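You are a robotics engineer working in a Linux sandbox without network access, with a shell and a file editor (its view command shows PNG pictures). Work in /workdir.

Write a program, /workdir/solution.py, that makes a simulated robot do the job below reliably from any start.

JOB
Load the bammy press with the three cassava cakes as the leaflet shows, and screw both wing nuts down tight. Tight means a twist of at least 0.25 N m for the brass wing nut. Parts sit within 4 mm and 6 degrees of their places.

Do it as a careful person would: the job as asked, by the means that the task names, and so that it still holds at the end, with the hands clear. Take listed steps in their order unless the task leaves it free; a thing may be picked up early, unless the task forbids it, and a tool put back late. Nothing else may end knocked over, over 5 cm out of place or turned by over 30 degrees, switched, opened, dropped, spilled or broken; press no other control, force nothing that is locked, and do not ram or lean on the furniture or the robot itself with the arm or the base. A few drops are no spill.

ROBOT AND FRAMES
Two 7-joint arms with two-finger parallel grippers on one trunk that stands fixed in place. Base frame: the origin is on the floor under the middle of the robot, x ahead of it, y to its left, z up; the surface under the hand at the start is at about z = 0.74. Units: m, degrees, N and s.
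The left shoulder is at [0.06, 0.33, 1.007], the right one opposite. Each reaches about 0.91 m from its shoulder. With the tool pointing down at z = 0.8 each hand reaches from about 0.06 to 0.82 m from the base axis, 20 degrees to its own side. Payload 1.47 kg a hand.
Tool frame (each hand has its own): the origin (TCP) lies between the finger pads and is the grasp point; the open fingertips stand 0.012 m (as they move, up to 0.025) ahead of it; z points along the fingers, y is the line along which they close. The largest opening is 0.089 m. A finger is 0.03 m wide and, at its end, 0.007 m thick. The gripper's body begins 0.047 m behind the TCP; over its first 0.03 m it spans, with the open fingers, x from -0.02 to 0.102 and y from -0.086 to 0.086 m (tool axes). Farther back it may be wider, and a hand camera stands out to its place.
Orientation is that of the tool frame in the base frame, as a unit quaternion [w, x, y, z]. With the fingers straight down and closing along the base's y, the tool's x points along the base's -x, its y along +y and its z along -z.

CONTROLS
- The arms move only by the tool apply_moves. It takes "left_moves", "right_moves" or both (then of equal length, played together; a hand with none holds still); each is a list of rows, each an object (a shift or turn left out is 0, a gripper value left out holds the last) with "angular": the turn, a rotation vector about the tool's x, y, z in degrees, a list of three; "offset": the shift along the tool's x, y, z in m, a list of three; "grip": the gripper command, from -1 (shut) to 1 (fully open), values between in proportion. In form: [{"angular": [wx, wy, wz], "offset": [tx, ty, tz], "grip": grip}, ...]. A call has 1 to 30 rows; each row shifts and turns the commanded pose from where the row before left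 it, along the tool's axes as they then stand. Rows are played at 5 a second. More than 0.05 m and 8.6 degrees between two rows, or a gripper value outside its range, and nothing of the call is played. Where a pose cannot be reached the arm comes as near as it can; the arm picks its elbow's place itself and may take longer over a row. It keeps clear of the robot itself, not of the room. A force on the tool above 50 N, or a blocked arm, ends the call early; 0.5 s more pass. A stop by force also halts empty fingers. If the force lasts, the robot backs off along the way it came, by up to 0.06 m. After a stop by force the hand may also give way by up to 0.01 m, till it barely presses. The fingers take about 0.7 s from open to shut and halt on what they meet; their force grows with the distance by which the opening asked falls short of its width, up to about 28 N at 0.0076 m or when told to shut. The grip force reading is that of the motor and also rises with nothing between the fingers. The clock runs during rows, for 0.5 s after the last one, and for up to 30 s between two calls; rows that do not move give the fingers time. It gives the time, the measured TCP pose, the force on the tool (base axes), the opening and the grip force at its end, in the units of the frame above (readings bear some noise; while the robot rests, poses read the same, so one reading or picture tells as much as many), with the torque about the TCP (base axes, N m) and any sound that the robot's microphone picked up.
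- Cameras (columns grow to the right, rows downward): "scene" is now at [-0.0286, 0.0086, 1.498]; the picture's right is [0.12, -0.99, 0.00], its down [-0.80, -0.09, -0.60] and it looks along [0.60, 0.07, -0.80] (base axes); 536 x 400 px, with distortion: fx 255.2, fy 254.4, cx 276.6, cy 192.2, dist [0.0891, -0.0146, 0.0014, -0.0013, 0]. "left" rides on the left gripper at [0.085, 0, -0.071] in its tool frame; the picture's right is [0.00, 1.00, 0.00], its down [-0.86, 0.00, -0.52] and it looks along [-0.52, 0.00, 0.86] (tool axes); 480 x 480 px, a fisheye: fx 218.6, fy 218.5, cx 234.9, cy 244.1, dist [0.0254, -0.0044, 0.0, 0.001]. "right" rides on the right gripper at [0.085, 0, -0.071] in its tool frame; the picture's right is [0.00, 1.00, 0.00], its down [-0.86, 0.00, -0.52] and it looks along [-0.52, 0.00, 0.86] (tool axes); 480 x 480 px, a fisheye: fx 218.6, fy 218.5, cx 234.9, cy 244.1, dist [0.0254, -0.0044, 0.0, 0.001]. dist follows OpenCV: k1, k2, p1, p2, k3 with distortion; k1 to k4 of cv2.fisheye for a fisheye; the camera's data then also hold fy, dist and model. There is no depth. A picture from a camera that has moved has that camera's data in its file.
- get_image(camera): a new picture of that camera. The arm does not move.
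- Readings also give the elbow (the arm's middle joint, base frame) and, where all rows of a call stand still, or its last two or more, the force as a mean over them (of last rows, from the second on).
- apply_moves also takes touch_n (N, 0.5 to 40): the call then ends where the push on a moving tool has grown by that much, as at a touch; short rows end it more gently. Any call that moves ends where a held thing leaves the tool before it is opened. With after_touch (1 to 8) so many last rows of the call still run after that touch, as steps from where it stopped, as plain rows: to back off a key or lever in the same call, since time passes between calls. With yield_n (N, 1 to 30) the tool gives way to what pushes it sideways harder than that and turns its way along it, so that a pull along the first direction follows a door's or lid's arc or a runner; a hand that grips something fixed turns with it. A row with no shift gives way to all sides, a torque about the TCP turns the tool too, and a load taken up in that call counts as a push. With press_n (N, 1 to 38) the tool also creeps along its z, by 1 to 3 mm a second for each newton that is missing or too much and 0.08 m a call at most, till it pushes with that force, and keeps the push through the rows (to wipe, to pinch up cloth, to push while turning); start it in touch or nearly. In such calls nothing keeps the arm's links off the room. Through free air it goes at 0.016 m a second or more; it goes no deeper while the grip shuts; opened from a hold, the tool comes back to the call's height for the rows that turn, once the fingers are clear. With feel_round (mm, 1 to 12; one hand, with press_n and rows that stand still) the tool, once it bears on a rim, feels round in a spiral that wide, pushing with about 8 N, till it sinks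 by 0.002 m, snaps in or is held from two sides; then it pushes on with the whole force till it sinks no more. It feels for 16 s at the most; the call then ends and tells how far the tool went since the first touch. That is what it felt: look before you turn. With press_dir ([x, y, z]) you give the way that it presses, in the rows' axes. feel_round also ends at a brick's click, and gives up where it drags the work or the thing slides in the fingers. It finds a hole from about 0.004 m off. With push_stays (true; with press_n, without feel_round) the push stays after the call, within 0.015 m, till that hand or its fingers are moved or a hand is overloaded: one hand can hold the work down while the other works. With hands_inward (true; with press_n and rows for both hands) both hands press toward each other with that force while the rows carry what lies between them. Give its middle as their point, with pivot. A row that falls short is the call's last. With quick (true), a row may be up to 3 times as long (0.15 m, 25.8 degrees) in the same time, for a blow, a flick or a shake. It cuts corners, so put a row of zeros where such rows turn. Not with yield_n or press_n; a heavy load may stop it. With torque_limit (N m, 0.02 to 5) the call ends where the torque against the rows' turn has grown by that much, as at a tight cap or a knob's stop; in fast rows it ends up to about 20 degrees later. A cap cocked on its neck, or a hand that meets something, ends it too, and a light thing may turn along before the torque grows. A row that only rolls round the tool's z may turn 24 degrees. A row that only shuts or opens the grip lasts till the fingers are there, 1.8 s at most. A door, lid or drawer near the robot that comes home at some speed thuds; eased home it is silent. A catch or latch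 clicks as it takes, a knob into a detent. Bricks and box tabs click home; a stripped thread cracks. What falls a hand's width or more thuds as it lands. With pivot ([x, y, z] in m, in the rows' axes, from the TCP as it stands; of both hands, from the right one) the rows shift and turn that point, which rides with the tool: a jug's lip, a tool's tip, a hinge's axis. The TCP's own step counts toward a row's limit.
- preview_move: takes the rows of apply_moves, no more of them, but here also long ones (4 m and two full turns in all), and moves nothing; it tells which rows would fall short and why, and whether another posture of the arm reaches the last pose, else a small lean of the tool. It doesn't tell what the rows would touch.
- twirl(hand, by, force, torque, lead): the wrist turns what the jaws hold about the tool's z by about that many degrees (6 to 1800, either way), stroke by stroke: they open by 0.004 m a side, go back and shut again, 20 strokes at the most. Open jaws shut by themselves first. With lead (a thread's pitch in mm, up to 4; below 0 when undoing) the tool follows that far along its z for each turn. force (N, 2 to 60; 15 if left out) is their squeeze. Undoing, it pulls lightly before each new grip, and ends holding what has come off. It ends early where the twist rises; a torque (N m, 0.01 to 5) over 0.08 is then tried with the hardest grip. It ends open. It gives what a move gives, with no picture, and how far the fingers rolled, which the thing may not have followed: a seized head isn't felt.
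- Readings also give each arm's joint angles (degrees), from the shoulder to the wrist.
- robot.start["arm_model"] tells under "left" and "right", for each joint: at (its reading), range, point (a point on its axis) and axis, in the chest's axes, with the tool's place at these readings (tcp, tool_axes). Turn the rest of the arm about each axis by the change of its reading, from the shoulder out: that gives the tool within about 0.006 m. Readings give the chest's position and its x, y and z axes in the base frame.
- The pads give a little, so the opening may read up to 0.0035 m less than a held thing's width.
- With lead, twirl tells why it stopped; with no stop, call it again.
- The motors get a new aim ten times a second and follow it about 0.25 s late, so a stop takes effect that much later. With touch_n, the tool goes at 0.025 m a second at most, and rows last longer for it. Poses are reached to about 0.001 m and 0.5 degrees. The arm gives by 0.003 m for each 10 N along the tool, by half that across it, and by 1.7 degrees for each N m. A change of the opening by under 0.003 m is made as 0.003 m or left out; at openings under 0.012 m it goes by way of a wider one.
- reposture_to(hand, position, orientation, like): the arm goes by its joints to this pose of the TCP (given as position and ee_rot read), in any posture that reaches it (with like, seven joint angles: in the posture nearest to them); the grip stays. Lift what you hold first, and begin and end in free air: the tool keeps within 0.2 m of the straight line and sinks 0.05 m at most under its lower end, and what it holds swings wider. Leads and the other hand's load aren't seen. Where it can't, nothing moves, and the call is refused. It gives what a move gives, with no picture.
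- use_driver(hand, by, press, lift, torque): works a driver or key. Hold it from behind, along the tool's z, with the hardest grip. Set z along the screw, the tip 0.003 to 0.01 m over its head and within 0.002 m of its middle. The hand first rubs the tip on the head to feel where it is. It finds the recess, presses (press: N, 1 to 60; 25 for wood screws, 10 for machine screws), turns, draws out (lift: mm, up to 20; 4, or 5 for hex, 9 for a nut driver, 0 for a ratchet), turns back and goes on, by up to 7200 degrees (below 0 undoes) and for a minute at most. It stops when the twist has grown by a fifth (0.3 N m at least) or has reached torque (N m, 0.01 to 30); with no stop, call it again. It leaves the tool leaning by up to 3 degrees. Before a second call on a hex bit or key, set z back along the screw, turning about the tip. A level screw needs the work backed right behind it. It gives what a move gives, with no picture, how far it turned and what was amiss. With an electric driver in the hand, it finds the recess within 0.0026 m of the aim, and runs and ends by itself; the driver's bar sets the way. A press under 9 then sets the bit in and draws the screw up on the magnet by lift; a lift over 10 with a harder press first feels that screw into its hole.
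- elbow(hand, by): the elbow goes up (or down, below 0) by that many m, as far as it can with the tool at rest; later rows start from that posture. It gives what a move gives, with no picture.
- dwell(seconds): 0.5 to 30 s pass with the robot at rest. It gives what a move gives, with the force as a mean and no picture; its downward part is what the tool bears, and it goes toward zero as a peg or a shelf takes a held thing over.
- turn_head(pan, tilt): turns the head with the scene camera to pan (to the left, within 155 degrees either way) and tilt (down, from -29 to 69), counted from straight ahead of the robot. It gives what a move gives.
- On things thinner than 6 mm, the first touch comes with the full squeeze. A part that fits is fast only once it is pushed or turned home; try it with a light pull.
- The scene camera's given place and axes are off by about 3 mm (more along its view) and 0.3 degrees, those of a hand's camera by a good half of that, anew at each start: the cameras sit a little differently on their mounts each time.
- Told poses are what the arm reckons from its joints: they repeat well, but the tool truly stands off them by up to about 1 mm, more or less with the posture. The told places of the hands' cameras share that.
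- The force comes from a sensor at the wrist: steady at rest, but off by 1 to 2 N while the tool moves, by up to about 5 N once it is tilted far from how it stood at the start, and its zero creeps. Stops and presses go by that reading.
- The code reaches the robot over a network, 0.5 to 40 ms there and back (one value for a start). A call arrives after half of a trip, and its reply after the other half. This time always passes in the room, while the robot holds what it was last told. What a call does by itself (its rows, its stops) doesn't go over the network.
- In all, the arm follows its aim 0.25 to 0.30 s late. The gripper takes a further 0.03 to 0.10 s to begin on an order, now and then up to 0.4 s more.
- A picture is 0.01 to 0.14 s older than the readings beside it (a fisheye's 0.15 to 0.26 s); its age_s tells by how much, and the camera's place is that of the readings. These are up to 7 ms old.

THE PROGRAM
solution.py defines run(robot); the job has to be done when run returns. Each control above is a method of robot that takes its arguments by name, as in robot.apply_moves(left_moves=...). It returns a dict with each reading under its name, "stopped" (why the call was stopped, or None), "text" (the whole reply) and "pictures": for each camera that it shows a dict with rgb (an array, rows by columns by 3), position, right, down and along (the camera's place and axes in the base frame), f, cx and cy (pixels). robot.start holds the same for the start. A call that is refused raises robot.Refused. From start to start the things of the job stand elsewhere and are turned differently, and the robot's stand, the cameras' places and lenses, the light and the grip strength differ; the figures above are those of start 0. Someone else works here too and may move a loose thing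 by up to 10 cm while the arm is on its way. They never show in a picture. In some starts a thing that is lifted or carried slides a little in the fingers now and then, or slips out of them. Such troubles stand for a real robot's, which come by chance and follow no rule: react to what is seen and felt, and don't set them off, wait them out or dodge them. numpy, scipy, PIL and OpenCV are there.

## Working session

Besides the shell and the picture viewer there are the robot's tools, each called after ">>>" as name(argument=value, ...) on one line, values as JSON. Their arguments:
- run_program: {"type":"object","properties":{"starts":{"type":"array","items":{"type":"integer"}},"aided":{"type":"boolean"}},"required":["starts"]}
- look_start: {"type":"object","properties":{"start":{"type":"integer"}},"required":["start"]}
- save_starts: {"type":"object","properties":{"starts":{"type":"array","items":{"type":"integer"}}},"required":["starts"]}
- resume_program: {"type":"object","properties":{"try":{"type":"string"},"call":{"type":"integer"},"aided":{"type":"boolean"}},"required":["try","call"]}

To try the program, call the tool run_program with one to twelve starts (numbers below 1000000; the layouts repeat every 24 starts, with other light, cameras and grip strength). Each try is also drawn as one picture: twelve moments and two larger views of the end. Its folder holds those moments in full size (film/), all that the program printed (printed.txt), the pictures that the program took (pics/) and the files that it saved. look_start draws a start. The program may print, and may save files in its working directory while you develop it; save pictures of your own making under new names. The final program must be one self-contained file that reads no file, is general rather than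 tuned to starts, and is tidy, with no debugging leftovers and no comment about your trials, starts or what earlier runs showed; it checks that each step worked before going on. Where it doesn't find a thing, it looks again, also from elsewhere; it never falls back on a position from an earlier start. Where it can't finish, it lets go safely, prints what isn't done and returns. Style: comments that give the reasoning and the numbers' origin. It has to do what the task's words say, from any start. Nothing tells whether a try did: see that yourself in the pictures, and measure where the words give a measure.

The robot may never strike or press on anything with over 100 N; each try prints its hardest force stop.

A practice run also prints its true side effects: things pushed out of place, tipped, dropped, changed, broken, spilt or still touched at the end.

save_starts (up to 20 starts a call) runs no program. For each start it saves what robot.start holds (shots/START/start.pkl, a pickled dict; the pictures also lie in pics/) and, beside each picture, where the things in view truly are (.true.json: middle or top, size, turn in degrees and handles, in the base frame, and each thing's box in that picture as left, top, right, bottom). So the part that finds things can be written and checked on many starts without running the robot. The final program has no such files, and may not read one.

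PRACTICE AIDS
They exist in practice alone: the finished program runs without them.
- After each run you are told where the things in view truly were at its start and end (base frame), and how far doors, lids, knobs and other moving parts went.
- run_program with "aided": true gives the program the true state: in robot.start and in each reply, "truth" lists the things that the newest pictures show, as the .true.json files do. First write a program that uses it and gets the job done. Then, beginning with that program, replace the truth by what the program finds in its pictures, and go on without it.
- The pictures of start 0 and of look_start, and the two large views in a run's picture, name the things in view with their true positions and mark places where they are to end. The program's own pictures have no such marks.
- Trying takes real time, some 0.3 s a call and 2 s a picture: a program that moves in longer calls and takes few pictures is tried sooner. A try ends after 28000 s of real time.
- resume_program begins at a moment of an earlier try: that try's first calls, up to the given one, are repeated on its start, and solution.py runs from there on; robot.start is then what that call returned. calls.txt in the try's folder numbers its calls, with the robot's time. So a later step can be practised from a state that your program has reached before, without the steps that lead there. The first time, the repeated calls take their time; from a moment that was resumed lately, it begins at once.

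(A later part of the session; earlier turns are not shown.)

```bash
cd /workdir; cat src/e_arm.py src/f_plan.py
```

```text
# ---------------------------------------------------------------- the arms

DOWN = frame(axes=np.diag([-1.0, 1.0, -1.0]))    # fingers down, camera on the -x side
WIDE = 0.0887                                     # the opening at grip 1


class Trouble(Exception):
    """A step did not go as it should."""


def swing_and_yaw(pose):
    """Split a tool's attitude into a yaw about the vertical and, after it, a swing away from it."""
    axis = np.cross(-UP, pose[:3, 2])
    swing = unit(axis) * np.degrees(np.arccos(np.clip(-pose[2, 2], -1, 1)))
    return swing, heading(turn(*-swing) @ pose @ DOWN)


class Arm:
    # From the arm's model: upper arm and forearm together, and the wrist's centre behind and beside the TCP.
    STRETCH, WRIST_BACK, WRIST_ASIDE = 0.649, 0.247, 0.076
    ROLL_LIMIT = 150    # of the last joint's 175 degrees; the rest is for the elbow's drift

    def __init__(self, robot, side):
        self.robot, self.side = robot, side
        self.sign = 1 if side == "left" else -1
        self.shoulder = np.add(robot.start["chest position"], robot.start["arm_model"][side]["point"][0])
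        self.mount = np.zeros(6)    # the error of its camera's mount
        self.bias = np.eye(4)       # and of its own reckoning, so that both arms agree on where the press is
        self.read(robot.start)

    def read(self, reply):
        w, x, y, z = reply[self.side + "_ee_rot"]
        self.pose = self.bias @ frame(reply[self.side + "_position"], Rotation.from_quat([x, y, z, w]).as_matrix())
        self.opening = reply[self.side + "_gripper_width"]
        self.squeeze = reply[self.side + "_grasp_force"]
        self.force = np.array(reply[self.side + "_contact_force"])
        self.torque = np.array(reply[self.side + "_ft_torque"])
        self.reply = reply
        return reply["stopped"]

    # ---- where the arm can go

    def outward(self, position):
        return bearing(position[:2] - self.shoulder[:2])

    def roll(self, pose):
        """The last joint's angle, near enough: 0 with the camera on the side away from the shoulder."""
        return wrap(swing_and_yaw(pose)[1] - self.outward(pose[:3, 3] - self.WRIST_BACK * pose[:3, 2]) - 180)

    def slack(self, pose):
        """How much farther the arm could stretch at this pose."""
        to_flange = pose[:3, 3] - self.WRIST_BACK * pose[:3, 2] - self.shoulder
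        along = to_flange @ pose[:3, 2]
        across = np.sqrt(max(to_flange @ to_flange - along ** 2, 0))
        return self.STRETCH - np.hypot(along, across - self.WRIST_ASIDE)

    def reaches(self, pose, spare=0.012):
        """The arm is neither stretched nor folded up (a wrist nearer than 0.2 m), and the roll is in range."""
        return spare < self.slack(pose) < self.STRETCH - 0.2 and abs(self.roll(pose)) < self.ROLL_LIMIT

    def drawn_in(self, pose):
        """The pose, moved towards the shoulder as far as is needed to reach it."""
        inward = unit((self.shoulder - pose[:3, 3]) * (1, 1, 0))
        return shift(*(inward * 1.1 * max(0, 4 * MM - self.slack(pose)))) @ pose

    def stance(self, x, y, z, roll=0.0, tilt=0.0):
        """A tool pose with that roll, its fingers leaning away from the shoulder by tilt."""
        return shift(x, y, z) @ turn(z=self.outward(np.array([x, y]))) @ turn(y=-tilt) @ turn(z=180 + roll) @ DOWN

    def within(self, pose, radius, z):
        """An upright stance at that height, as near to a pose as the radius from the shoulder allows."""
        out = pose[:2, 3] - self.shoulder[:2]
        x, y = self.shoulder[:2] + unit(out) * np.clip(np.linalg.norm(out), 0.3, radius)
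        return self.stance(x, y, z, self.roll(pose) if pose[2, 2] < 0 else 0)

    def course(self, start, end, shares):
        """Poses along the straight line; the tool yaws the way round that the last joint allows."""
        (swing_a, yaw_a), (swing_b, yaw_b) = swing_and_yaw(start), swing_and_yaw(end)
        sweep = self.roll(end) - self.roll(start) + wrap(self.outward(end[:3, 3]) - self.outward(start[:3, 3]))
        sweep = wrap(yaw_b - yaw_a) if abs(wrap(yaw_b - yaw_a)) < 20 else sweep + wrap(yaw_b - yaw_a - sweep)
        return [shift(*(start[:3, 3] * (1 - s) + end[:3, 3] * s)) @ turn(*(swing_a * (1 - s) + swing_b * s))
                @ turn(z=yaw_a + sweep * s) @ DOWN for s in shares]

    def steps(self, start, end, length, angle):
        """The course cut into steps of at most that length and angle."""
        probe = self.course(start, end, [0, 0.01])
        count = max(np.linalg.norm(end[:3, 3] - start[:3, 3]) / length,
                    100 * np.linalg.norm(turn_between(*probe)) / angle, 1)
        return self.course(start, end, np.linspace(0, 1, int(np.ceil(count)) + 1)[1:])

    # ---- moving

    def play(self, rows, **options):
        return self.read(self.robot.apply_moves(**{self.side + "_moves": rows}, **options))

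    def follow(self, poses, **options):
        """Play the poses as rows. Returns why the robot stopped, or None."""
        for first in range(0, len(poses), 30):
            chain = [self.pose, *poses[first:first + 30]]
            rows = [{"offset": (inverse(a) @ b)[:3, 3].tolist(), "angular": turn_between(a, b).tolist()}
                    for a, b in zip(chain, chain[1:])]
            stopped = self.play(rows, **options)
            if stopped:
                return stopped
        return None

    def go(self, *goals, speed=0.2, rest=0):
        """Move through free air, and then stand for so many rows."""
        poses = []
        for start, end in zip([self.pose, *goals], goals):
            poses += self.steps(start, end, speed / 5, 7.5)
        stopped = self.follow(poses + [goals[-1]] * rest)
        if stopped or np.linalg.norm(self.pose[:3, 3] - goals[-1][:3, 3]) > 10 * MM:
            raise Trouble(f"the {self.side} arm did not get where it was sent ({stopped})")

    def feel(self, goal, force, step):
        """Move in short steps till the goal or a touch. Returns how far short of the goal it ended."""
        self.follow(self.steps(self.pose, goal, step, 3), touch_n=force)
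        return float((goal[:3, 3] - self.pose[:3, 3]) @ goal[:3, 2])

    def repose(self, goal):
        """Go by the joints to a pose high above the table, ending with the elbow up."""
        x, y, z, w = Rotation.from_matrix(goal[:3, :3]).as_quat()
        like = [-self.sign * self.outward(goal[:3, 3]), 20, 0, 95, 0, 60, self.sign * self.roll(goal)]
        try:
            self.read(self.robot.reposture_to(hand=self.side, position=goal[:3, 3].tolist(),
                                              orientation=[w, x, y, z], like=like))
        except self.robot.Refused:
            self.go(goal)

    def correct(self, correction, views):
        """Put its reckoning right, also for pictures already taken."""
        self.bias, self.pose = correction @ self.bias, correction @ self.pose
        for view in views:
            view.move(correction)

    def open_to(self, opening):
        self.play([{"grip": float(np.clip(2 * opening / WIDE - 1, -1, 1))}])

    def look(self):
        # A picture is up to 0.26 s older than its readings, so the arm first comes to rest.
        self.read(self.robot.dwell(seconds=0.5))
        picture = self.robot.get_image(camera=self.side)["pictures"][self.side]
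        return View(picture, self.pose, self.opening, self.mount, self.bias)


# ---------------------------------------------------------------- planning

@dataclasses.dataclass(frozen=True)
class Grip:
    """A way to take a part; lengths in mm."""
    width: int               # of the part between the pads
    tips: tuple              # lowest and highest place for the fingertips above the part's underside
    yaws: tuple = (0, 180)   # of the tool against the part
    leans: tuple = (0,)      # about the tool's x: only for parts that cannot be met from the side that suits the arm
    asked: int = 0           # the opening asked for to hold it
    drop: int = 3            # how far above its seat it may be let go
    shy: float = 4           # it is not in if it is stopped higher than this on the way there
    fits: bool = True        # whether the part can go into the press in this grip


ALL_ROUND = tuple(range(0, 360, 15))
GRIPS = {
    # The fingers meet the 9 mm fences just before the pan is down.
    PAN: [Grip(82, (7, 11), leans=(0, -12, 12), drop=10, shy=2.5)],
    # The fingertips stay above the pan's wall, which stands 14 mm over the seats.
    RING: [Grip(59, (17, 26), ALL_ROUND, drop=5)],
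    # A cake gives 1 mm for 0.65 N, so this squeezes it with some 3 N, well under the 7 N that dent it.
    # There is no room for fingers in a ring: the cake is let go once its lower end is in.
    CAKE: [Grip(50, (7, 13), ALL_ROUND, asked=42, drop=36)],
    # By the knob, above the ring's rim.
    PLUNGER: [Grip(24, (21, 30), ALL_ROUND, shy=5)],
    BAR: [Grip(34, (3, 11), leans=(0, -12, 12, -24, 24))],
    # By the hub; by the tips of the wings only to bring it within reach or to stand it up.
    NUT: [Grip(20, (3, 6), shy=2.5), Grip(45, (4, 12), (90, 270), fits=False)],
}
PITCH = (-24, 46)                  # how far the tool may pitch about its closing axis; below 0 the camera dips
HOVER, HIGH = 45 * MM, 120 * MM    # how far back from a grasp the part is looked at


def excess_pitch(held):
    """By how much more than it may the tool would have to pitch to stand its load upright."""
    pitch = np.degrees(np.arctan2(held[0, 2], -held[2, 2]))
    return pitch - np.clip(pitch, *PITCH)


@dataclasses.dataclass
class Hold:
    """A planned grasp. It is square if the tool points along the part's axis."""
    arm: Arm
    grip: Grip
    tool: np.ndarray
    opening: float
    square: bool
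    cost: float


@dataclasses.dataclass
class Load:
    """A thing in the hand; held is its pose in the tool frame."""
    thing: Thing
    hold: Hold
    held: np.ndarray


class Planner:
    """Finds poses and ways for a hand that are clear of everything but the thing that it deals with."""

    # Room to spare round the hand, gap between each pad and the part (mm), and the price of making do with that.
    ROOM = ((7, 8, 0), (4, 5, 1.5), (1.5, 3, 4))
    LINK = lathe([(70, 0), (50, -50), (1, -70)], sides=12, spacing=12 * MM).skin()    # underside of wrist or forearm

    def __init__(self, world, thing):
        self.world, self.thing, self.shape = world, thing, thing and thing.shape
        bodies = world.bodies(thing)
        self.relief = functools.lru_cache(None)(lambda margin: Relief(bodies, margin * MM))

    def lift(self, arm, tool, opening, margin):
        """How far the hand, at an opening in mm, and the arm behind it have to rise to be clear."""
        wrist = tool[:3, 3] - arm.WRIST_BACK * tool[:3, 2]
        links = [self.LINK + wrist + share * (arm.shoulder - wrist) for share in (0, 0.15, 0.3)]
        return self.relief(margin).lift(np.vstack([carry(tool, hand_shape(opening).skin), *links]))

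    @staticmethod
    def strain(arm, tool):
        """A price for postures near the arm's limits, and a small one for turning the hand."""
        return ((arm.roll(tool) / arm.ROLL_LIMIT) ** 4 + max(0, 2 - arm.slack(tool) / (20 * MM))
                + np.linalg.norm(turn_between(arm.pose, tool)) / 300)

    def grasps(self, arm, pose, square):
        """Price, grip and tool pose of each grasp on the thing at that pose that the arm can reach."""
        for grip in GRIPS[self.shape]:
            ends = [(x * 15 * MM, y * grip.width * MM / 2, 0) for x in SIDES for y in SIDES]
            for yaw, pitch, side in itertools.product(grip.yaws, range(-96, 97, 12), grip.leans):
                if square != (grip.fits and pitch == side == 0):
                    continue
                # The middle of the pads, 8 mm behind the fingertips, lies on the part's axis.
                tips = turn(z=yaw) @ DOWN @ turn(y=pitch) @ turn(x=side) @ shift(z=8 * MM)
                rise = grip.tips[0] * MM - carry(tips, ends)[:, 2].min()
                tool = pose @ shift(z=rise) @ tips @ shift(z=-fingertip(grip.width * MM))
                if tool[2, 2] < -0.64 and tool[2, 0] > -0.5 and arm.reaches(tool) and arm.reaches(tool @ shift(z=-HIGH)):
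                    price = (lean(tool) / 12 + 6 * abs(tool[2, 1]) + abs(excess_pitch(inverse(tips))) / 6 + (not grip.fits)
                             + sum(3 * (np.linalg.norm(turn_between(tool, failed)) < 25) for failed in self.thing.failed))
                    yield price + self.strain(arm, tool), grip, tool

    def hold(self, arm, pose, square):
        """The best grasp that is clear of the other things, or None; if square, one that can fit the part to the press."""
        best = None
        for cost, grip, tool in sorted(self.grasps(arm, pose, square), key=lambda grasp: grasp[0]):
            for margin, gap, price in self.ROOM:
                if best and cost + price >= best.cost:
                    break
                opening = min(grip.width + 2 * gap, 88)
                passes = [(0, grip.width), (0, opening), (HOVER / 2, opening), (HOVER, opening), (HIGH, opening)]
                rise = max(0, 2 * MM + max(self.lift(arm, tool @ shift(z=-back), width, margin) for back, width in passes))
                total = cost + price + rise / (3 * MM)
                if rise < (grip.tips[1] - grip.tips[0]) * MM and not (best and total >= best.cost):
                    best = Hold(arm, grip, shift(z=rise) @ tool, opening * MM, square, total)
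        return best

    def release(self, arm, grip, held, pose, yaws, margin):
        """The best tool pose in which to let the thing go at that pose, turned by one of the yaws; or None.

        held is the thing's pose in the tool frame. Where the fingers have no room, it is let go higher up.
        """
        options = []
        for yaw in yaws:
            tool = pose @ turn(z=yaw) @ inverse(held)
            if arm.reaches(tool, 8 * MM) and arm.reaches(shift(z=HOVER) @ tool, 8 * MM):
                drop = max(0, *(self.lift(arm, tool, width, margin) + MM for width in (grip.width, min(grip.width + 10, 88))))
                if drop < grip.drop * MM:
                    options.append((self.strain(arm, tool) + drop / (10 * MM), shift(z=drop) @ tool))
        return min(options, key=lambda option: option[0])[1] if options else None

    def seating(self, arm, place, held=None):
        """The tool pose that lets the thing go in its place in the press, or None."""
        grip = GRIPS[self.shape][0]
        if held is None:
            held = inverse(shift(z=grip.tips[0] * MM + fingertip(grip.width * MM)) @ DOWN)
        if self.shape is NUT:
            yaws = [arm.outward(place[:3, 3]) + 90 - heading(place @ inverse(held))]    # a stroke begins at a roll of 90
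        else:
            # The fingers close across the press, where the neighbours leave room.
            yaws = np.array([0, 180]) - self.shape.round * heading(inverse(held))
        return self.release(arm, grip, held, place, yaws, 3)

    def staging(self, arm, grip, held, takers, towards):
        """The tool pose that sets the thing down on a free spot from which one of the takers can take it squarely.

        A thing that had fallen over is turned upright as far as the tool can pitch; it drops the rest of the way.
        """
        righted = shift(*held[:3, 3]) @ turn(y=excess_pitch(held)) @ frame(axes=held[:3, :3])
        low, high = self.world.area
        spots = np.mgrid[low[0] + 0.09:0.8:0.025, low[1] + 0.09:high[1] - 0.09:0.025].reshape(2, -1).T
        detour = 0.7 * np.linalg.norm(spots - self.thing.pose[:2, 3], axis=1) + np.linalg.norm(spots - towards[:2, 3], axis=1)
        for room in (35, 20, 8):
            for (x, y), yaw in itertools.product(spots[np.argsort(detour)], [0] if self.shape.round else range(0, 180, 30)):
                pose = standing(x, y, TABLE, yaw)
                points = carry(pose, self.shape.skin[::7])
                if (self.relief(room).under(points).max() > TABLE + MM
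                        or np.any(points[:, :2] < low + 0.04) or np.any(points[:, :2] > high - 0.04)):
                    continue
                tool = self.release(arm, dataclasses.replace(grip, drop=10), righted, pose, grip.yaws, 7)
                # Well within reach, so that a little sliding or a rough first measure does not spoil it.
                if tool is not None and any(taker.slack(shift(z=0.1) @ pose @ DOWN) > 0.04 and self.hold(taker, pose, True)
                                            for taker in takers):
                    lowest = carry(tool @ held, self.shape.corners)[:, 2].min()
                    return shift(z=max(TABLE - lowest, self.lift(arm, tool, grip.width, 7) + MM)) @ tool
        return None

    def route(self, arm, goal, held=None):
        """Poses that lead to the goal, or to the lowest clear point above it.

        A carried thing is kept low and over bare table if it can be, so that little harm is done if it slips.
        """
        cloud = hand_shape(round(arm.opening / MM)).skin[::2]
        if held is not None:
            cloud = np.vstack([cloud, carry(held, self.shape.skin[::3])])
        relief, clearance = self.relief(15), 15 * MM
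        middle = arm.course(arm.pose, goal, [0.5])[0]
        options = []
        for aside in [None, *itertools.product((-0.2, -0.1, 0, 0.1), (-0.2, -0.1, 0, 0.1, 0.2))]:
            corners = [arm.pose, goal] if aside is None else [arm.pose, shift(*aside) @ middle, goal]
            poses = [arm.pose] + [pose for a, b in zip(corners, corners[1:]) for pose in arm.steps(a, b, 12 * MM, 2.5)]
            lifts = np.array([max(0, relief.lift(carry(pose, cloud)) + clearance) for pose in poses])
            # Rise early and sink late, by at most 10 mm from one pose to the next.
            away = np.maximum(abs(np.subtract.outer(*[np.arange(len(poses))] * 2)) - 1, 0)
            lifts = (lifts - 10 * MM * away).max(1)
            poses = [shift(z=lift) @ pose for lift, pose in zip(lifts, poses)]
            if all(arm.slack(pose) > -8 * MM for pose in poses[::2]) and (aside is None or arm.reaches(corners[1])):
                options.append((np.sum(1 + lifts / (30 * MM)), poses))
                if held is None or options[0][0] < 1.3 * len(poses):
                    break
        if not options:
            raise Trouble(f"the {arm.side} arm finds no clear way")
        poses = min(options, key=lambda option: option[0])[1]
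        return [arm.drawn_in(pose) for pose in poses[:-1:3] + poses[-1:]]


def choose(world, arms, things, place):
    """Of the things, the one to take next for a place, and how; None if none can be taken.

    One that can go straight in comes first, then one that would have to be brought nearer anyway.
    The places are filled from the left, so among equals it is the leftmost.
    """
    options = []
    for thing in things:
        planner = Planner(world, thing)
        holds = [planner.hold(arm, thing.pose, True) or planner.hold(arm, thing.pose, False) for arm in arms]
        holds = [(not hold.square or place is None or planner.seating(hold.arm, place) is None, hold) for hold in holds if hold]
        if holds:
            detour, hold = min(holds, key=lambda option: 10 * option[0] + option[1].cost)
            options.append(((detour, hold.square, -thing.pose[1, 3]), thing, hold))
    return min(options, key=lambda option: option[0])[1:] if options else None
```

```bash
cd /workdir; cat src/g_job.py; cat dev/hook.py dev/p1.py dev/sum.py mk.sh
```

```text
# ---------------------------------------------------------------- the job

SEATS, STUDS = (76 * MM, 0, -76 * MM), (148 * MM, -148 * MM)    # along the press
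CLEAR = 0.97                                                    # a height of the TCP well above the studs
IN_HAND = (4 * MM, 0.5 * MM, 3 * MM, 1, 6, 1)                   # how a part can shift between the pads, in tool axes
TIGHT = 0.42                                                    # N m: the 0.25 asked for, the thread's drag and a margin


class Job:
    def __init__(self, robot):
        self.arms = [Arm(robot, "right"), Arm(robot, "left")]
        self.world = self.press = None
        self.working = None    # the arm that is not parked
        self.load = None       # the thing in its hand, the grip, and the thing's pose in the tool frame

    # ---- getting about

    def rise(self, arm):
        """Draw the hand in and up to where it can swing freely."""
        if arm.pose[2, 3] < CLEAR - 15 * MM or arm.pose[0, 3] > 0.68:
            goal = arm.within(arm.pose, 0.6, CLEAR)
            arm.go(*(Planner(self.world, None).route(arm, goal) if self.world else [goal]))

    def park(self):
        if self.working:
            self.rise(self.working)
            self.working.repose(self.working.stance(0.36, 0.5 * self.working.sign, 1.0))
            self.working = None

    def visit(self, arm, goal):
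        """Bring the empty hand to a pose from above, with the other arm out of the way."""
        if self.working is not arm:
            self.park()
        self.working = arm
        self.rise(arm)
        arm.repose(arm.within(goal, 0.6, CLEAR))
        arm.go(*(Planner(self.world, None).route(arm, goal) if self.world else []), goal)

    def stations(self, arm):
        """Poses from which a hand's camera sees its half of the table; for the far side the hand leans out."""
        return [arm.stance(x, y * arm.sign, z, 0, tilt) for x, y, z, tilt in
                ((0.36, 0.5, 1.0, 0), (0.72, 0.53, 0.96, 25), (0.72, 0.18, 0.96, 25), (0.42, 0.17, 1.0, 0))]

    # ---- looking

    def survey(self):
        """Find everything on the table, and each camera's true place on its hand."""
        for arm in self.arms:
            arm.repose(self.stations(arm)[0])
        views = {}
        for arm in self.arms:
            self.park()
            self.working, views[arm] = arm, []
            for station in self.stations(arm):
                arm.go(station)
                views[arm].append(arm.look())
        everything = [view for arm in self.arms for view in views[arm]]
        self.world = World(everything)
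        self.world.discover(everything, PRESS)
        self.search(PRESS)
        self.press = self.world.of(PRESS)[0]
        for arm in reversed(self.arms):
            everything += self.calibrate(arm, views[arm])
        for shape in COUNT:
            self.world.discover(everything, shape)
        dbg_world(self.world)  # dev
        for shape in COUNT:
            self.search(shape)

    def calibrate(self, arm, earlier):
        """Look at the press with the hand turned four ways: the mount's error turns with it and so stands out."""
        centre = arm.within(self.press.pose, 0.62, 0.93)[:3, 3]
        aside = np.cross(UP, unit((centre - arm.shoulder) * (1, 1, 0)))
        views = []
        for k, roll in enumerate((-135, -45, 45, 135)):
            station = arm.stance(*(centre + aside * 0.07 * (-1) ** k), roll)
            if k:
                arm.go(station)
            else:
                self.visit(arm, station)
            views.append(arm.look())
        near = [view for view in earlier if apart(view.pose, self.press.pose) < 0.33]
        fit = Fit(views + near, PRESS, self.press.pose, SLIDING, WIDE_SEARCH + (2,), mount=np.zeros(6))
        dbg('calibrated', arm.side, '%.2f' % fit.score, fit.pose[:2, 3] * 1e3, heading(fit.pose), fit.mount[:3] * 1e3, fit.mount[3:])  # dev
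        if fit.score < 0.5:
            raise Trouble("the press is not seen well enough")
        arm.mount = fit.mount
        if arm is self.arms[1]:
            # The press's x is to point to the robot's left.
            self.press.pose = fit.pose @ turn(z=180 * (fit.pose[1, 0] < 0))
        else:
            arm.bias = self.press.pose @ inverse(fit.pose)
            arm.read(arm.reply)
        for view in earlier + views:
            view.told, view.tool = arm.bias @ view.told, arm.bias @ view.tool
            view.remount(arm.mount)
        return views

    def search(self, shape, near=None):
        """Look about, nearest to a pose first, till all things of a kind are known."""
        spots = [(arm, arm.stance(x, y * arm.sign, 0.94, 0, 25 * (x > 0.6))) for arm in self.arms
                 for x in (0.33, 0.52, 0.72) for y in (0.08, 0.3, 0.52)]
        if near is not None:
            spots.sort(key=lambda spot: apart(spot[1], near))
        for arm, station in spots:
            if len(self.world.of(shape)) >= COUNT[shape]:
                return
            dbg('searching', shape.name, station[:3, 3])  # dev
            self.visit(arm, station)
            self.world.review(arm.look(), None)

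    # ---- taking and setting down

    def approach(self, thing, hold):
        """Come close over the thing, looking twice, as it may have been moved. Returns the grasp as it is then."""
        arm, views = hold.arm, []
        self.visit(arm, hold.tool @ shift(z=-HIGH))
        for _ in range(4):
            views = views[-1:] + [arm.look()]
            self.world.review(views[-1], thing)
            if thing not in self.world.things:
                raise Trouble(f"the {thing.shape.name} is not where it was")
            score = self.world.measure(thing, views)
            dbg_thing('measured %.2f' % score, thing, views[-1])  # dev
            hold = Planner(self.world, thing).hold(arm, thing.pose, hold.square)
            if hold is None:
                raise Trouble(f"the {thing.shape.name} cannot be taken as planned")
            hover = hold.tool @ shift(z=-HOVER)
            if abs(arm.opening - hold.opening) > 2 * MM:
                arm.open_to(hold.opening)
            if np.linalg.norm(hover[:3, 3] - arm.pose[:3, 3]) < 6 * MM and np.linalg.norm(turn_between(hover, arm.pose)) < 6:
                arm.go(hover, speed=0.05)
                return hold
            arm.go(hold.tool @ shift(z=-HIGH), hover, speed=0.15)
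        raise Trouble(f"the {thing.shape.name} does not measure the same twice")

    def take(self, thing, hold):
        """Grasp the thing, lift it a little and see how it sits in the hand."""
        hold = self.approach(thing, hold)
        arm, grip = hold.arm, hold.grip
        short = arm.feel(hold.tool, 5, 4 * MM)
        dbg_arm('down', arm, hold.tool)  # dev
        if short > 2.5 * MM:
            raise Trouble(f"the fingers met something at the {thing.shape.name}")
        arm.open_to(grip.asked * MM)
        dbg_arm('shut', arm, hold.tool)  # dev
        if not grip.asked and abs(arm.opening / MM - grip.width) > 5:
            raise Trouble(f"the fingers did not shut on the {thing.shape.name}")
        # The pads centre the part and turn it their way; along them it stays where it stood.
        x, _, z = (inverse(arm.pose) @ hold.tool)[:3, 3]
        self.load = Load(thing, grip, shift(x, 0, z) @ inverse(hold.tool) @ thing.pose)
        arm.go(shift(z=25 * MM) @ arm.pose, speed=0.06)
        if self.gauge(arm) < 0.35:
            raise Trouble(f"the {thing.shape.name} did not come up with the hand")
        return hold

    def gauge(self, arm):
        """Measure how the load sits between the pads. Returns how well it was seen."""
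        load, view = self.load, arm.look()
        fit = Fit([view], load.thing.shape, arm.pose @ load.held, IN_HAND, WIDE_SEARCH, axes=arm.pose[:3, :3])
        seen = inverse(arm.pose) @ fit.pose
        dbg_held(load, seen, fit, view, arm)  # dev
        # Small differences are the picture's error rather than sliding.
        moved = np.linalg.norm((seen - load.held)[:3, 3]) > 2.5 * MM or np.linalg.norm(turn_between(seen, load.held)) > 5
        if fit.score > 0.6 and moved:
            load.held = seen
        load.thing.pose = arm.pose @ load.held
        return fit.score

    def let_go(self, arm):
        """Open the fingers just clear of the load and draw back."""
        load, self.load = self.load, None
        load.thing.pose = arm.pose @ load.held
        arm.open_to((load.grip.width + 10) * MM)
        arm.go(shift(z=HOVER) @ arm.pose, speed=0.1)

    def set_down(self, arm, place):
        """Put the load on a free spot of the table from which it can be taken squarely to its place."""
        load = self.load
        planner = Planner(self.world, load.thing)
        takers = [taker for taker in self.arms if planner.seating(taker, place) is not None] or self.arms
        tool = planner.staging(arm, load.grip, load.held, takers, place)
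        if tool is None:
            raise Trouble(f"there is no free spot for the {load.thing.shape.name}")
        arm.go(*planner.route(arm, tool, load.held))
        arm.feel(shift(z=-3 * MM) @ tool, 2.5, 2 * MM)
        dbg_arm('set down', arm, tool)  # dev
        self.let_go(arm)
        load.thing.pose = standing(*load.thing.middle[:2], TABLE, heading(load.thing.pose))

    # ---- fitting parts to the press

    def insert(self, arm, place):
        """Lower the load into its place, trying round about if it is stopped. Returns whether it went in."""
        load = self.load
        shape, planner = load.thing.shape, Planner(self.world, load.thing)
        tool = planner.seating(arm, place, load.held)
        if tool is None:
            return False
        arm.go(*planner.route(arm, tool, load.held))
        self.gauge(arm)
        tool = planner.seating(arm, place, load.held)
        if tool is None:
            return False
        over = shift(z=planner.relief(12).lift(carry(tool @ load.held, shape.skin)) + 5 * MM)
        # Steps of 1.5 mm, the play of the bar and the nuts on the studs, so that no gap is stepped over.
        offsets = [0 * UP] + [point for radius, count in ((1.6, 6), (3.2, 10)) for point, _ in circles([0 * UP], radius * MM, count)]
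        for offset in offsets:
            aim = shift(*offset) @ tool
            arm.go(over @ aim, speed=0.05, rest=2)
            dbg_arm('over', arm, over @ aim)  # dev
            # A plunger is let go just above its cake, so as not to dent it; other parts are felt home.
            end = shift(z=1.5 * MM if shape is PLUNGER else -1 * MM) @ aim
            arm.feel(end, 3, 2 * MM)
            dbg_arm('lowered %s' % (offset * 1e3), arm, aim)  # dev
            if arm.pose[2, 3] - tool[2, 3] < load.grip.shy * MM:
                return True
            arm.go(shift(z=(over @ aim)[2, 3] - arm.pose[2, 3]) @ arm.pose, speed=0.05)
        return False

    def seated(self, arm, thing, place):
        """Look whether a part that was let go sits in its place, and note exactly where."""
        view = arm.look()
        guess = place @ turn(z=wrap(heading(thing.pose) - heading(place), 180) * (thing.shape is NUT))
        others = self.world.bodies(thing, place)
        fit = Fit([view], thing.shape, guess, SLIDING, others=others)
        free = Fit([view], thing.shape, fit.pose, FREE, others=others)
        dbg('   seated? %.2f off' % fit.score, (inverse(place) @ fit.pose)[:3, 3] * 1e3, '%.1f' % wrap(heading(fit.pose) - heading(place), 180), 'free %.2f' % free.score, (inverse(place) @ free.pose)[:3, 3] * 1e3, 'lean %.1f' % lean(free.pose))  # dev
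        thing.pose = fit.pose if fit.score > 0.5 and apart(fit.pose, place) < 4 * MM else guess
        dbg_thing('seated', thing, view)  # dev
        return True

    def screw(self, arm, place):
        """Run the nut in the hand down its stud in half turns. place is where it rests on the thread's start."""
        nut, grip = self.load.thing, self.load.grip
        place = standing(*(arm.pose @ self.load.held)[:2, 3], place[2, 3])
        axis = shift(*place[:3, 3]) @ shift(z=grip.tips[0] * MM + fingertip(grip.width * MM))
        begin = axis @ turn(z=arm.outward(place[:3, 3]) + 270) @ DOWN
        self.load = None
        for stroke in range(20):
            # The pitch is 1.25 mm, and the bar lies 8 mm under the thread's start. A light push starts the thread.
            options = {"press_n": 4} if stroke == 0 else {}
            stopped = arm.play([{"angular": [0, 0, 20], "offset": [0, 0, 1.25 * MM / 18]}] * 9, torque_limit=0.14, **options)
            dbg_arm('stroke %d' % stroke, arm, begin)  # dev
            if stopped and stroke > 7:
                self.tighten(arm)
                nut.pose = standing(*place[:2, 3], place[2, 3] - 8 * MM, heading(arm.pose))
                return
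            arm.open_to(56 * MM)
            back = 90 - arm.roll(arm.pose)
            arm.play([{"angular": [0, 0, -back / 8]}] * 8)
            arm.go(shift(z=-min(0.625 * (stroke + 1), 8) * MM) @ begin)
            arm.open_to(0)
            if abs(arm.opening / MM - grip.width) > 5:
                break
        raise Trouble("the nut does not run down its stud")

    def tighten(self, arm):
        """Turn the nut in the fingers by small steps till it stands against the twist wanted, and let go."""
        for _ in range(15):
            arm.play([{"angular": [0, 0, 3]}, {}, {}])
            dbg_arm('tighten', arm)  # dev
            if arm.torque[2] > TIGHT:
                arm.open_to(56 * MM)
                arm.go(shift(z=HOVER) @ arm.pose, speed=0.1)
                return
        raise Trouble("the nut does not come tight")

    def install(self, shape, place):
        """Bring a part of that kind into a place, however often it is moved or lost on the way."""
        for _ in range(8):
            thing = None
            try:
                choice = choose(self.world, self.arms, self.world.loose(shape), place)
                if choice is None:
                    raise Trouble(f"no {shape.name} can be taken")
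                thing, hold = choice
                dbg('==', shape.name, thing.pose[:3, 3], hold.arm.side, 'square' * hold.square, 'lean %.0f cost %.1f' % (lean(hold.tool), hold.cost), hold.arm.reply['t'])  # dev
                hold = self.take(thing, hold)
                arm = hold.arm
                if not (hold.square and self.insert(arm, place)):
                    self.set_down(arm, place)
                    continue
                if shape is NUT:
                    self.screw(arm, place)
                else:
                    self.let_go(arm)
                if self.seated(arm, thing, place if shape is not NUT else thing.pose):
                    thing.fixed = True
                    return thing
            except Trouble as trouble:
                dbg('!! TROUBLE', trouble)  # dev
                self.recover(thing, shape)
        raise Trouble(f"a {shape.name} could not be put in its place")

    def recover(self, thing, shape):
        """After trouble: free the hand, and find the thing again."""
        arm = self.working
        near = arm.pose
        self.load = None
        arm.open_to(min(arm.opening + 15 * MM, WIDE))
        arm.go(arm.pose @ shift(z=-HOVER), speed=0.1)
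        if thing in self.world.things:
            self.world.things.remove(thing)
        self.world.review(arm.look(), None)
        self.search(shape, near)

    def work(self):
        self.survey()
        base = self.press.pose
        # Heights in the stack: the press's top, the pan's floor, a cake, the shoulders of the posts, the threads' start.
        pan = self.install(PAN, base @ shift(z=30 * MM))
        tray = pan.pose @ turn(z=180 * (pan.pose[:3, 0] @ base[:3, 0] < 0))
        rings = [self.install(RING, tray @ shift(x, 0, 4 * MM)) for x in SEATS]
        moulds = [frame(ring.pose[:3, 3], base[:3, :3]) for ring in rings]
        for mould in moulds:
            self.install(CAKE, mould)
        for mould in moulds:
            self.install(PLUNGER, mould @ shift(z=22 * MM))
        self.install(BAR, base @ shift(z=102 * MM))
        for x in STUDS:
            self.install(NUT, base @ shift(x, 0, 132 * MM))


def run(robot):
    job = Job(robot)
    try:
        job.work()
        print("The press is loaded and both wing nuts are tight.")
    except Trouble as trouble:
        print(f"Not finished: {trouble}.")
    job.park()

# ---- dev hook
import pickle, time, traceback
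LOG=[]; T0=time.time(); DBG=open('debug.txt','w'); CALLS=[0]
np.set_printoptions(precision=2,suppress=True,linewidth=200)
NAMES={'drip pan':'pan','pierced ring':'ring','cassava cake':'cake','wooden plunger':'plunger','press bar':'bar','brass wing nut':'nut','cassava board':'board','leaflet':'leaflet'}
def dbg(*a): print(*a,file=DBG,flush=True)
def _f(v,n=1): return ' '.join('%.*f'%(n,x) for x in v)
def _true(view,thing,middle):
    c=[t for t in view.truth or [] if NAMES.get(t['name'])==thing.shape.name]
    return min(c,key=lambda t:np.linalg.norm(t['centre']-middle)) if c else None
def dbg_thing(tag,thing,view):
    t=_true(view,thing,thing.middle)
    dbg('  ',tag,thing.shape.name,_f(thing.middle*1e3),'yaw %.1f lean %.0f'%(heading(thing.pose),lean(thing.pose)),'' if not t else '| err '+_f((thing.middle-t['centre'])*1e3)+' yaw %.0f tilt %.0f'%(t['yaw'],t['tilt']))
def dbg_held(load,seen,fit,view,arm):
    h=UP*load.thing.shape.height/2; t=_true(view,load.thing,carry(arm.pose@load.held,h))
    LOG[-1]['held']=(load.thing.shape.name,load.held.copy())
    dbg('   held %.2f seen-thought'%fit.score,_f((carry(seen,h)-carry(load.held,h))*1e3),'|',_f(turn_between(inverse(load.held),inverse(seen))),'' if not t else '| true-thought '+_f((carry(inverse(arm.pose),t['centre'])-carry(load.held,h))*1e3)+' tilt %.0f'%t['tilt'],'w %.1f'%(arm.opening*1e3))
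def dbg_arm(tag,a,g=None):
    txt=a.reply['text']; k=max(txt.find('sound'),txt.find('heard'))
    dbg('  ',tag,'#%d t %.0f'%(CALLS[0],a.reply['t']),'w %.1f sq %.1f'%(a.opening*1e3,a.squeeze),'F',_f(a.force),'T',_f(a.torque,2),'' if g is None else 'err '+_f((a.pose[:3,3]-g[:3,3])*1e3)+' | '+_f(turn_between(g,a.pose)),(a.reply['stopped'] or '')[:50],txt[k-10:k+80] if k>=0 else '')
def dbg_world(w): dbg('world',w.area,', '.join('%s %s'%(t.shape.name,_f(t.middle*1e3,0))+(' lean %.0f'%lean(t.pose))*int(lean(t.pose)>1) for t in w.things))
def look(self):
    self.read(self.robot.dwell(seconds=0.5))
    r=self.robot.get_image(camera=self.side); picture=r["pictures"][self.side]
    LOG.append(dict(tag=traceback.extract_stack()[-2].name,hand=self.side,pic=dict(picture),last={k:v for k,v in self.reply.items() if k not in('pictures','text','truth')},truth=r.get('truth'),mount=self.mount.copy(),bias=self.bias.copy(),world=[(t.shape.name,t.pose.copy(),t.fixed) for t in JOB[0].world.things] if JOB[0].world else []))
    LOG[-1]['pic']['png']=cv2.imencode('.png',LOG[-1]['pic'].pop('rgb'))[1]
    v=View(picture,self.pose,self.opening,self.mount,self.bias); v.n=len(LOG)-1; v.truth=r.get('truth')
    dbg(f'      pic {v.n} {LOG[-1]["tag"]} {self.side} #{CALLS[0]} t={self.reply["t"]:.0f}')
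    return v
Arm.look=look
JOB=[None]; _init=Job.__init__
def init(self,robot): JOB[0]=self; _init(self,robot)
Job.__init__=init
class Proxy:
    def __init__(self,r): self._r=r; self.start=r.start; self.Refused=r.Refused
    def __getattr__(self,n):
        f=getattr(self._r,n)
        def call(**k):
            CALLS[0]+=1
            try: r=f(**k)
            except self.Refused as e: dbg('   REFUSED',n,str(e)[:200]); raise
            if r.get('stopped') and 'touch_n' not in k and 'torque_limit' not in k: dbg('   STOPPED',n,'#%d'%CALLS[0],r['stopped'][:200])
            return r
        return call
_run=run
def run(robot):
    try: _run(Proxy(robot))
    except Exception: dbg(traceback.format_exc()); raise
    finally:
        pickle.dump(LOG,open('log.pkl','wb')); print('real time',round(time.time()-T0),'pictures',len(LOG))
exec(open('/workdir/dev/lib.py').read())
LAY=pickle.load(open('dev/layouts.pkl','rb'))
class R: start=pickle.load(open('shots/0/start.pkl','rb'))
ARMS=[Arm(R,'left'),Arm(R,'right')]
def world(s):
    W=World.__new__(World); W.area=np.array([.28,-.5]),np.array([1.09,.74]); W.things=[]
    for k,p,tilt in LAY[s]:
        W.things.append(Thing(SH[k],p))
    for (k,p,tilt),t in zip(LAY[s],W.things):
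        if tilt:
            b=W.of(BOARD)[0].pose; q=carry(inverse(b),p[:3,3]); e=abs(q[:2])-(.13,.0425); i=np.argmax(e); d=b[:3,i]*np.sign(q[i])
            c=shift(z=.011); t.pose=standing(*p[:3,3])@c@turn(*(tilt*np.cross(UP,d)))@inverse(c)
    P=W.of(PRESS)[0].pose
    for x in (.92,.94,.96,.98,1.0):
        lp=standing(x,P[1,3]+.03,TABLE,90); r=Relief([(LEAFLET,lp)],.01)
        if all(r.lift(carry(t.pose,t.shape.corners))<.002 for t in W.things): break
    W.things.append(Thing(LEAFLET,lp))
    return W
def places(P):
    yield PAN,P@shift(z=.03)
    for sh,z in((RING,.034),(CAKE,.034),(PLUNGER,.056)):
        for k in(1,0,-1): yield sh,P@shift(.076*k,0,z)
    yield BAR,P@shift(z=.102)
    for k in(1,-1): yield NUT,P@shift(.148*k,0,.132)
def sim(s,W):
    P=W.of(PRESS)[0].pose; out=[]
    for shape,place in places(P):
        for it in range(3):
            r=choose(W,ARMS,W.loose(shape),place)
            if not r: t=W.loose(shape)[0]; out.append(f'[NO HOLD {shape.name} {t.pose[:2,3]}]'); t.pose=place; t.fixed=True; break
            t,h=r; pl=Planner(W,t); takers=[a for a in ARMS if pl.seating(a,place) is not None]; sh=not(h.square and h.arm in takers); c=h.cost; held=inverse(h.tool)@t.pose
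            tag=f'{shape.name[:3]}{h.arm.side[0].upper()}'+(f'^{lean(h.tool):.0f}' if lean(h.tool)>1 else '')+(f'(c{c:.0f})' if c>3.5 else '')
            h.arm.pose=shift(z=.02)@h.tool; h.arm.opening=h.grip.width*MM
            if not takers: out.append(f'[NO TAKER {shape.name}]'); t.pose=place; t.fixed=True; break
            if not sh:
                g=pl.seating(h.arm,place,held)
                if g is None: out.append(f'[NO SEAT {tag}]'); t.pose=place; t.fixed=True; break
                try: r=pl.route(h.arm,shift(z=.02)@g,held)
                except Trouble: out.append('[NO ROUTE]')
                out.append(tag+('r%.0f'%h.arm.roll(g) if shape is NUT else '')); t.pose=place; t.fixed=True; break
            g=pl.staging(h.arm,h.grip,held,takers,place)
            if g is None: out.append(f'[NO SPOT {tag}]'); t.pose=place; t.fixed=True; break
            try: r=pl.route(h.arm,shift(z=.02)@g,held)
            except Trouble: out.append('[NO ROUTE]')
            t.pose=g@held; t.pose=standing(*t.pose[:2,3],TABLE,heading(t.pose)); out.append(tag+'>(%.2f,%.2f)'%tuple(t.pose[:2,3]))
    return ' '.join(out)
if __name__=='__main__':
  for s in map(int,sys.argv[1:]):
    t0=time.time(); r=sim(s,world(s)); print(s,'%.0fs'%(time.time()-t0),r,flush=True)
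import sys,re
# compact view of a debug file
for run in sys.argv[1:]:
    print('#####',run); out=[]; n=0
    for l in open(f'/workdir/runs/{run}/debug.txt'):
        l=l.strip(); w=l.split()
        if not w or w[0] in('pic','world','over','down','shut','measure'): continue
        if w[0]=='==': out.append('\n'+re.sub(r' lean 0| cost 0\.\d|square|\s+0\.74','',l[3:]))
        elif w[0]=='measured':
            m=re.search(r'lean (\d+).*err (\S+) (\S+) (\S+) .*tilt (\d+)',l)
            if m and (float(w[1])<.8 or max(abs(float(m[i])) for i in(2,3,4))>2 or m[1]!='0' or m[5]!='0'): out.append(f'm{w[1]}({m[2]},{m[3]},{m[4]};{m[1]}/{m[5]})')
            elif not m and float(w[1])<.8: out.append(f'm{w[1]}')
        elif w[0]=='held':
            v=[float(x) for x in w[3:6]+w[7:10]]; t=[float(x) for x in w[12:15]] if 'true-thought' in l else [0]
            if float(w[1])<.6 or max(map(abs,v[:3]+t))>2 or max(map(abs,v[3:]))>3: out.append(f'h{w[1]}({",".join(w[3:6])};{",".join(w[7:10])}'+(f' T{",".join(w[12:15])};{w[16]}' if len(t)>1 else '')+')')
        elif w[0]=='lowered': m=re.search(r'err \S+ \S+ (\S+)',l); out.append('z'+m[1])
        elif w[0]=='set': out.append('setdown')
        elif w[0]=='seated?': out.append(re.sub(r'\s+',' ',l[6:]).replace('[ ','[').replace(' ]',']').replace(' off','').replace(' 0.]',']'))
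        elif w[0]=='seated': pass
        elif w[0]=='stroke': out.append('s'+('!'+w[1] if 'stopped' in l else ''))
        elif w[0]=='tighten': out.append('T'+l.split(' T ')[1].split()[2])
        else: out.append('<'+l[:170]+'>')
    print(re.sub(r'(s )+','s.. ',' '.join(out)))
cd /workdir; cat src/[a-h]_*.py dev/hook.py > solution.py; python -m py_compile solution.py && wc -l solution.py
```

```bash
cd /workdir; cat dev/lib.py; grep -n -A14 "stroke 11" runs/013_start26/debug.txt | cut -c1-220 | head -40; ls runs
```

```text
import glob,pickle,json,sys,time
for f in sorted(glob.glob('/workdir/src/[a-f]_*.py')): exec(compile(open(f).read(),f,'exec'))
np.set_printoptions(linewidth=200,precision=4,suppress=True)
def tq(p,q): return frame(p,Rotation.from_quat([q[1],q[2],q[3],q[0]]).as_matrix())
def load(run,mounts={}):
    L=pickle.load(open(f'/workdir/runs/{run}/log.pkl','rb')); V=[]
    for l in L:
        h=l['hand']
        if 'png' in l['pic']: l['pic']['rgb']=cv2.imdecode(l['pic'].pop('png'),1)
        if 'last' in l: T=tq(l['last'][h+'_position'],l['last'][h+'_ee_rot']); w=l['last'][h+'_gripper_width']
        else: T=tq(l['pos'],l['q']); w=l['w']
        B=l.get('bias',np.eye(4)); v=View(l['pic'],B@T,w,mounts.get(h,l.get('mount',np.zeros(6))),B); v.log=l; V.append(v)
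    return V
def overlay(v,items,size=380,r=None,centre=None,others=()):
    pts=[]
    for shape,pose in items:
        for tr in traces(v,shape,pose,others): pts.append(v.project(carry(pose,tr[0])))
    pts=np.vstack(pts) if pts else np.array([[240.,240]])
    c=(pts.min(0)+pts.max(0))/2 if centre is None else np.array(centre,float)
    r=r or max(20,(pts.max(0)-pts.min(0)).max()/2+8); sc=size/(2*r)
    M=np.array([[sc,0,size/2-c[0]*sc],[0,sc,size/2-c[1]*sc]])
    im=cv2.warpAffine(v.image,M,(size,size),flags=cv2.INTER_CUBIC)
    im=(255*(np.clip(im,0,255)/255.)**.8).astype(np.uint8)[...,::-1].copy()
    for p in pts@M[:,:2].T+M[:,2]: cv2.circle(im,tuple((p*16).round().astype(int)),16,(255,0,255),-1,cv2.LINE_AA,4)
    return im
def sheet(ims,fn='/workdir/v/a.png',n=4,labels=None):
    ims=list(ims)
    if labels:
        for im,l in zip(ims,labels): cv2.putText(im,str(l),(4,16),0,.5,(0,255,255),1,cv2.LINE_AA)
    while len(ims)%n: ims.append(ims[0]*0)
    cv2.imwrite(fn,np.vstack([np.hstack(ims[i:i+n]) for i in range(0,len(ims),n)]))
FLAT=[.01,.01,1e-6,1e-4,1e-4,5]
def resid(views,shape,pose,reach=3,others=()):
    out=[];w=[]
    for v in views:
        for tr in traces(v,shape,pose,others):
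            px,n,c=seek(v,pose,tr,reach); out.append(((px-v.project(carry(pose,tr[0])))*n).sum(1)); w.append(c)
    return np.concatenate(out),np.concatenate(w)
def dimfit(make,p0,cases,step=.5,rounds=4,spread=FLAT,fixed={}):
    p=dict(p0); cases=[list(c) for c in cases]
    def cost(p,refit=False):
        sh=make(**p,**fixed); tot=0;n=0
        for c in cases:
            f=Fit(c[0],sh,c[1],c[2] if len(c)>2 else spread,(3,2) if refit else (2,))
            if refit: c[1]=f.pose
            r,w=resid(c[0],sh,f.pose); w=w**2/(w**2+64); tot+=(1-w/(1+(r/.6)**2)).sum(); n+=len(w)
        return tot/n
    best=cost(p,True); print('start',best)
    for it in range(rounds):
        for k in p:
            for sg in(1,-1):
                imp=False
                for _ in range(8):
                    q=dict(p); q[k]+=sg*step; c=cost(q)
                    if c<best: best=c;p=q;imp=True
                    else: break
                if imp: break
        best=cost(p,True); step*=.6
    print(make.__name__,round(best,3),{k:round(v,2) for k,v in p.items()})
    return p,cases
NAMES={'drip pan':'pan','pierced ring':'ring','cassava cake':'cake','wooden plunger':'plunger','press bar':'bar','brass wing nut':'nut','cassava board':'board','leaflet':'leaflet'}
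def truths(V):
    T={}
    for v in V:
        for t in v.log['truth'] or []:
            if t['name'] in NAMES: T[(t['name'],tuple(np.round(t['centre'],2)))]=t
    out=[]
    for t in T.values():
        if not any(o[0]==NAMES[t['name']] and np.linalg.norm(o[1][:2,3]-t['centre'][:2])<.01 for o in out):
            out.append((NAMES[t['name']],standing(*t['centre'][:2],t['centre'][2]-t['size'][2]/2,t['yaw']),t['tilt']))
    return out
def dbg(*a): print(*a)
SH={s.name:s for s in COUNT}
def compare(W,T):
    out=[]
    for t in W.things:
        c=[(np.linalg.norm(t.middle[:2]-q[:2,3]),q,tilt) for k,q,tilt in T if k==t.shape.name]
        if not c: out.append('%s(%.3f,%.3f)'%(t.shape.name,*t.pose[:2,3])); continue
        d,q,tilt=min(c,key=lambda e:e[0]); dz=t.middle[2]-q[2,3]-t.shape.height/2
        out.append('%s %.1f'%(t.shape.name[:3],d*1e3)+(' z%+.0f'%(dz*1e3) if abs(dz)>.0015 else '')+(' tilt %.0f/%d'%(lean(t.pose),tilt) if tilt or lean(t.pose)>1 else ''))
    return ', '.join(out)+' MISSING '*any(len(W.of(s))<n for s,n in COUNT.items())+' '.join(s.name for s,n in COUNT.items() if len(W.of(s))<n)
305:   stroke 11 #548 t 736 w 17.9 sq 28.1 F -3.0 -0.1 2.4 T 0.12 0.20 0.03 err 0.2 -0.3 -6.8 | -0.4 0.6 -179.7  
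306-   stroke 12 #553 t 742 w 18.4 sq 28.0 F -0.1 1.6 2.6 T 0.07 0.13 -0.17 err 0.1 0.0 -5.6 | -0.2 0.3 34.5 stopped in row 4 (left hand): the torque grew by t 
307-   tighten #554 t 744 w 18.4 sq 27.8 F -0.8 0.4 4.4 T 0.07 0.11 -0.03   
308-   tighten #555 t 745 w 17.9 sq 28.1 F -0.9 0.1 3.7 T 0.09 0.15 -0.05   
309-   tighten #556 t 746 w 17.7 sq 28.4 F -1.4 0.6 5.6 T 0.12 0.15 -0.06   
310-   tighten #557 t 747 w 17.3 sq 28.3 F -1.3 0.9 5.1 T 0.07 0.11 -0.07   
311-   tighten #558 t 748 w 16.8 sq 27.6 F -0.1 -0.3 4.2 T 0.11 0.09 0.15   
312-   tighten #559 t 749 w 17.3 sq 27.9 F -2.7 -0.7 4.9 T 0.11 0.15 0.45   
313-      pic 96 seated left #563 t=753
314-   seated? 0.52 off [ 0.13 -0.17  0.  ] 0.0 free 0.51 [1.01 0.12 1.63] lean 1.2
315-   seated nut 638.4 168.2 875.8 yaw 22.4 lean 0 | err 0.4 0.2 -0.2 yaw -133 tilt 0
316-== nut [ 0.77 -0.32  0.74] right  lean 12 cost 1.1 491.1
317-      pic 97 approach right #569 t=761
318-   measured 0.92 nut 770.0 -315.8 751.9 yaw 11.5 lean 0 | err 1.0 1.2 -0.1 yaw -168 tilt 0
319-      pic 98 approach right #573 t=765
002_start1
004_start0
005_start0
006_start0
007_start1
007_start2
007_start3
007_start4
007_start5
007_start6
008_start0
009_start0
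009_start24
010_start24
011_start24
012_start24
013_start25
013_start26
013_start28
```

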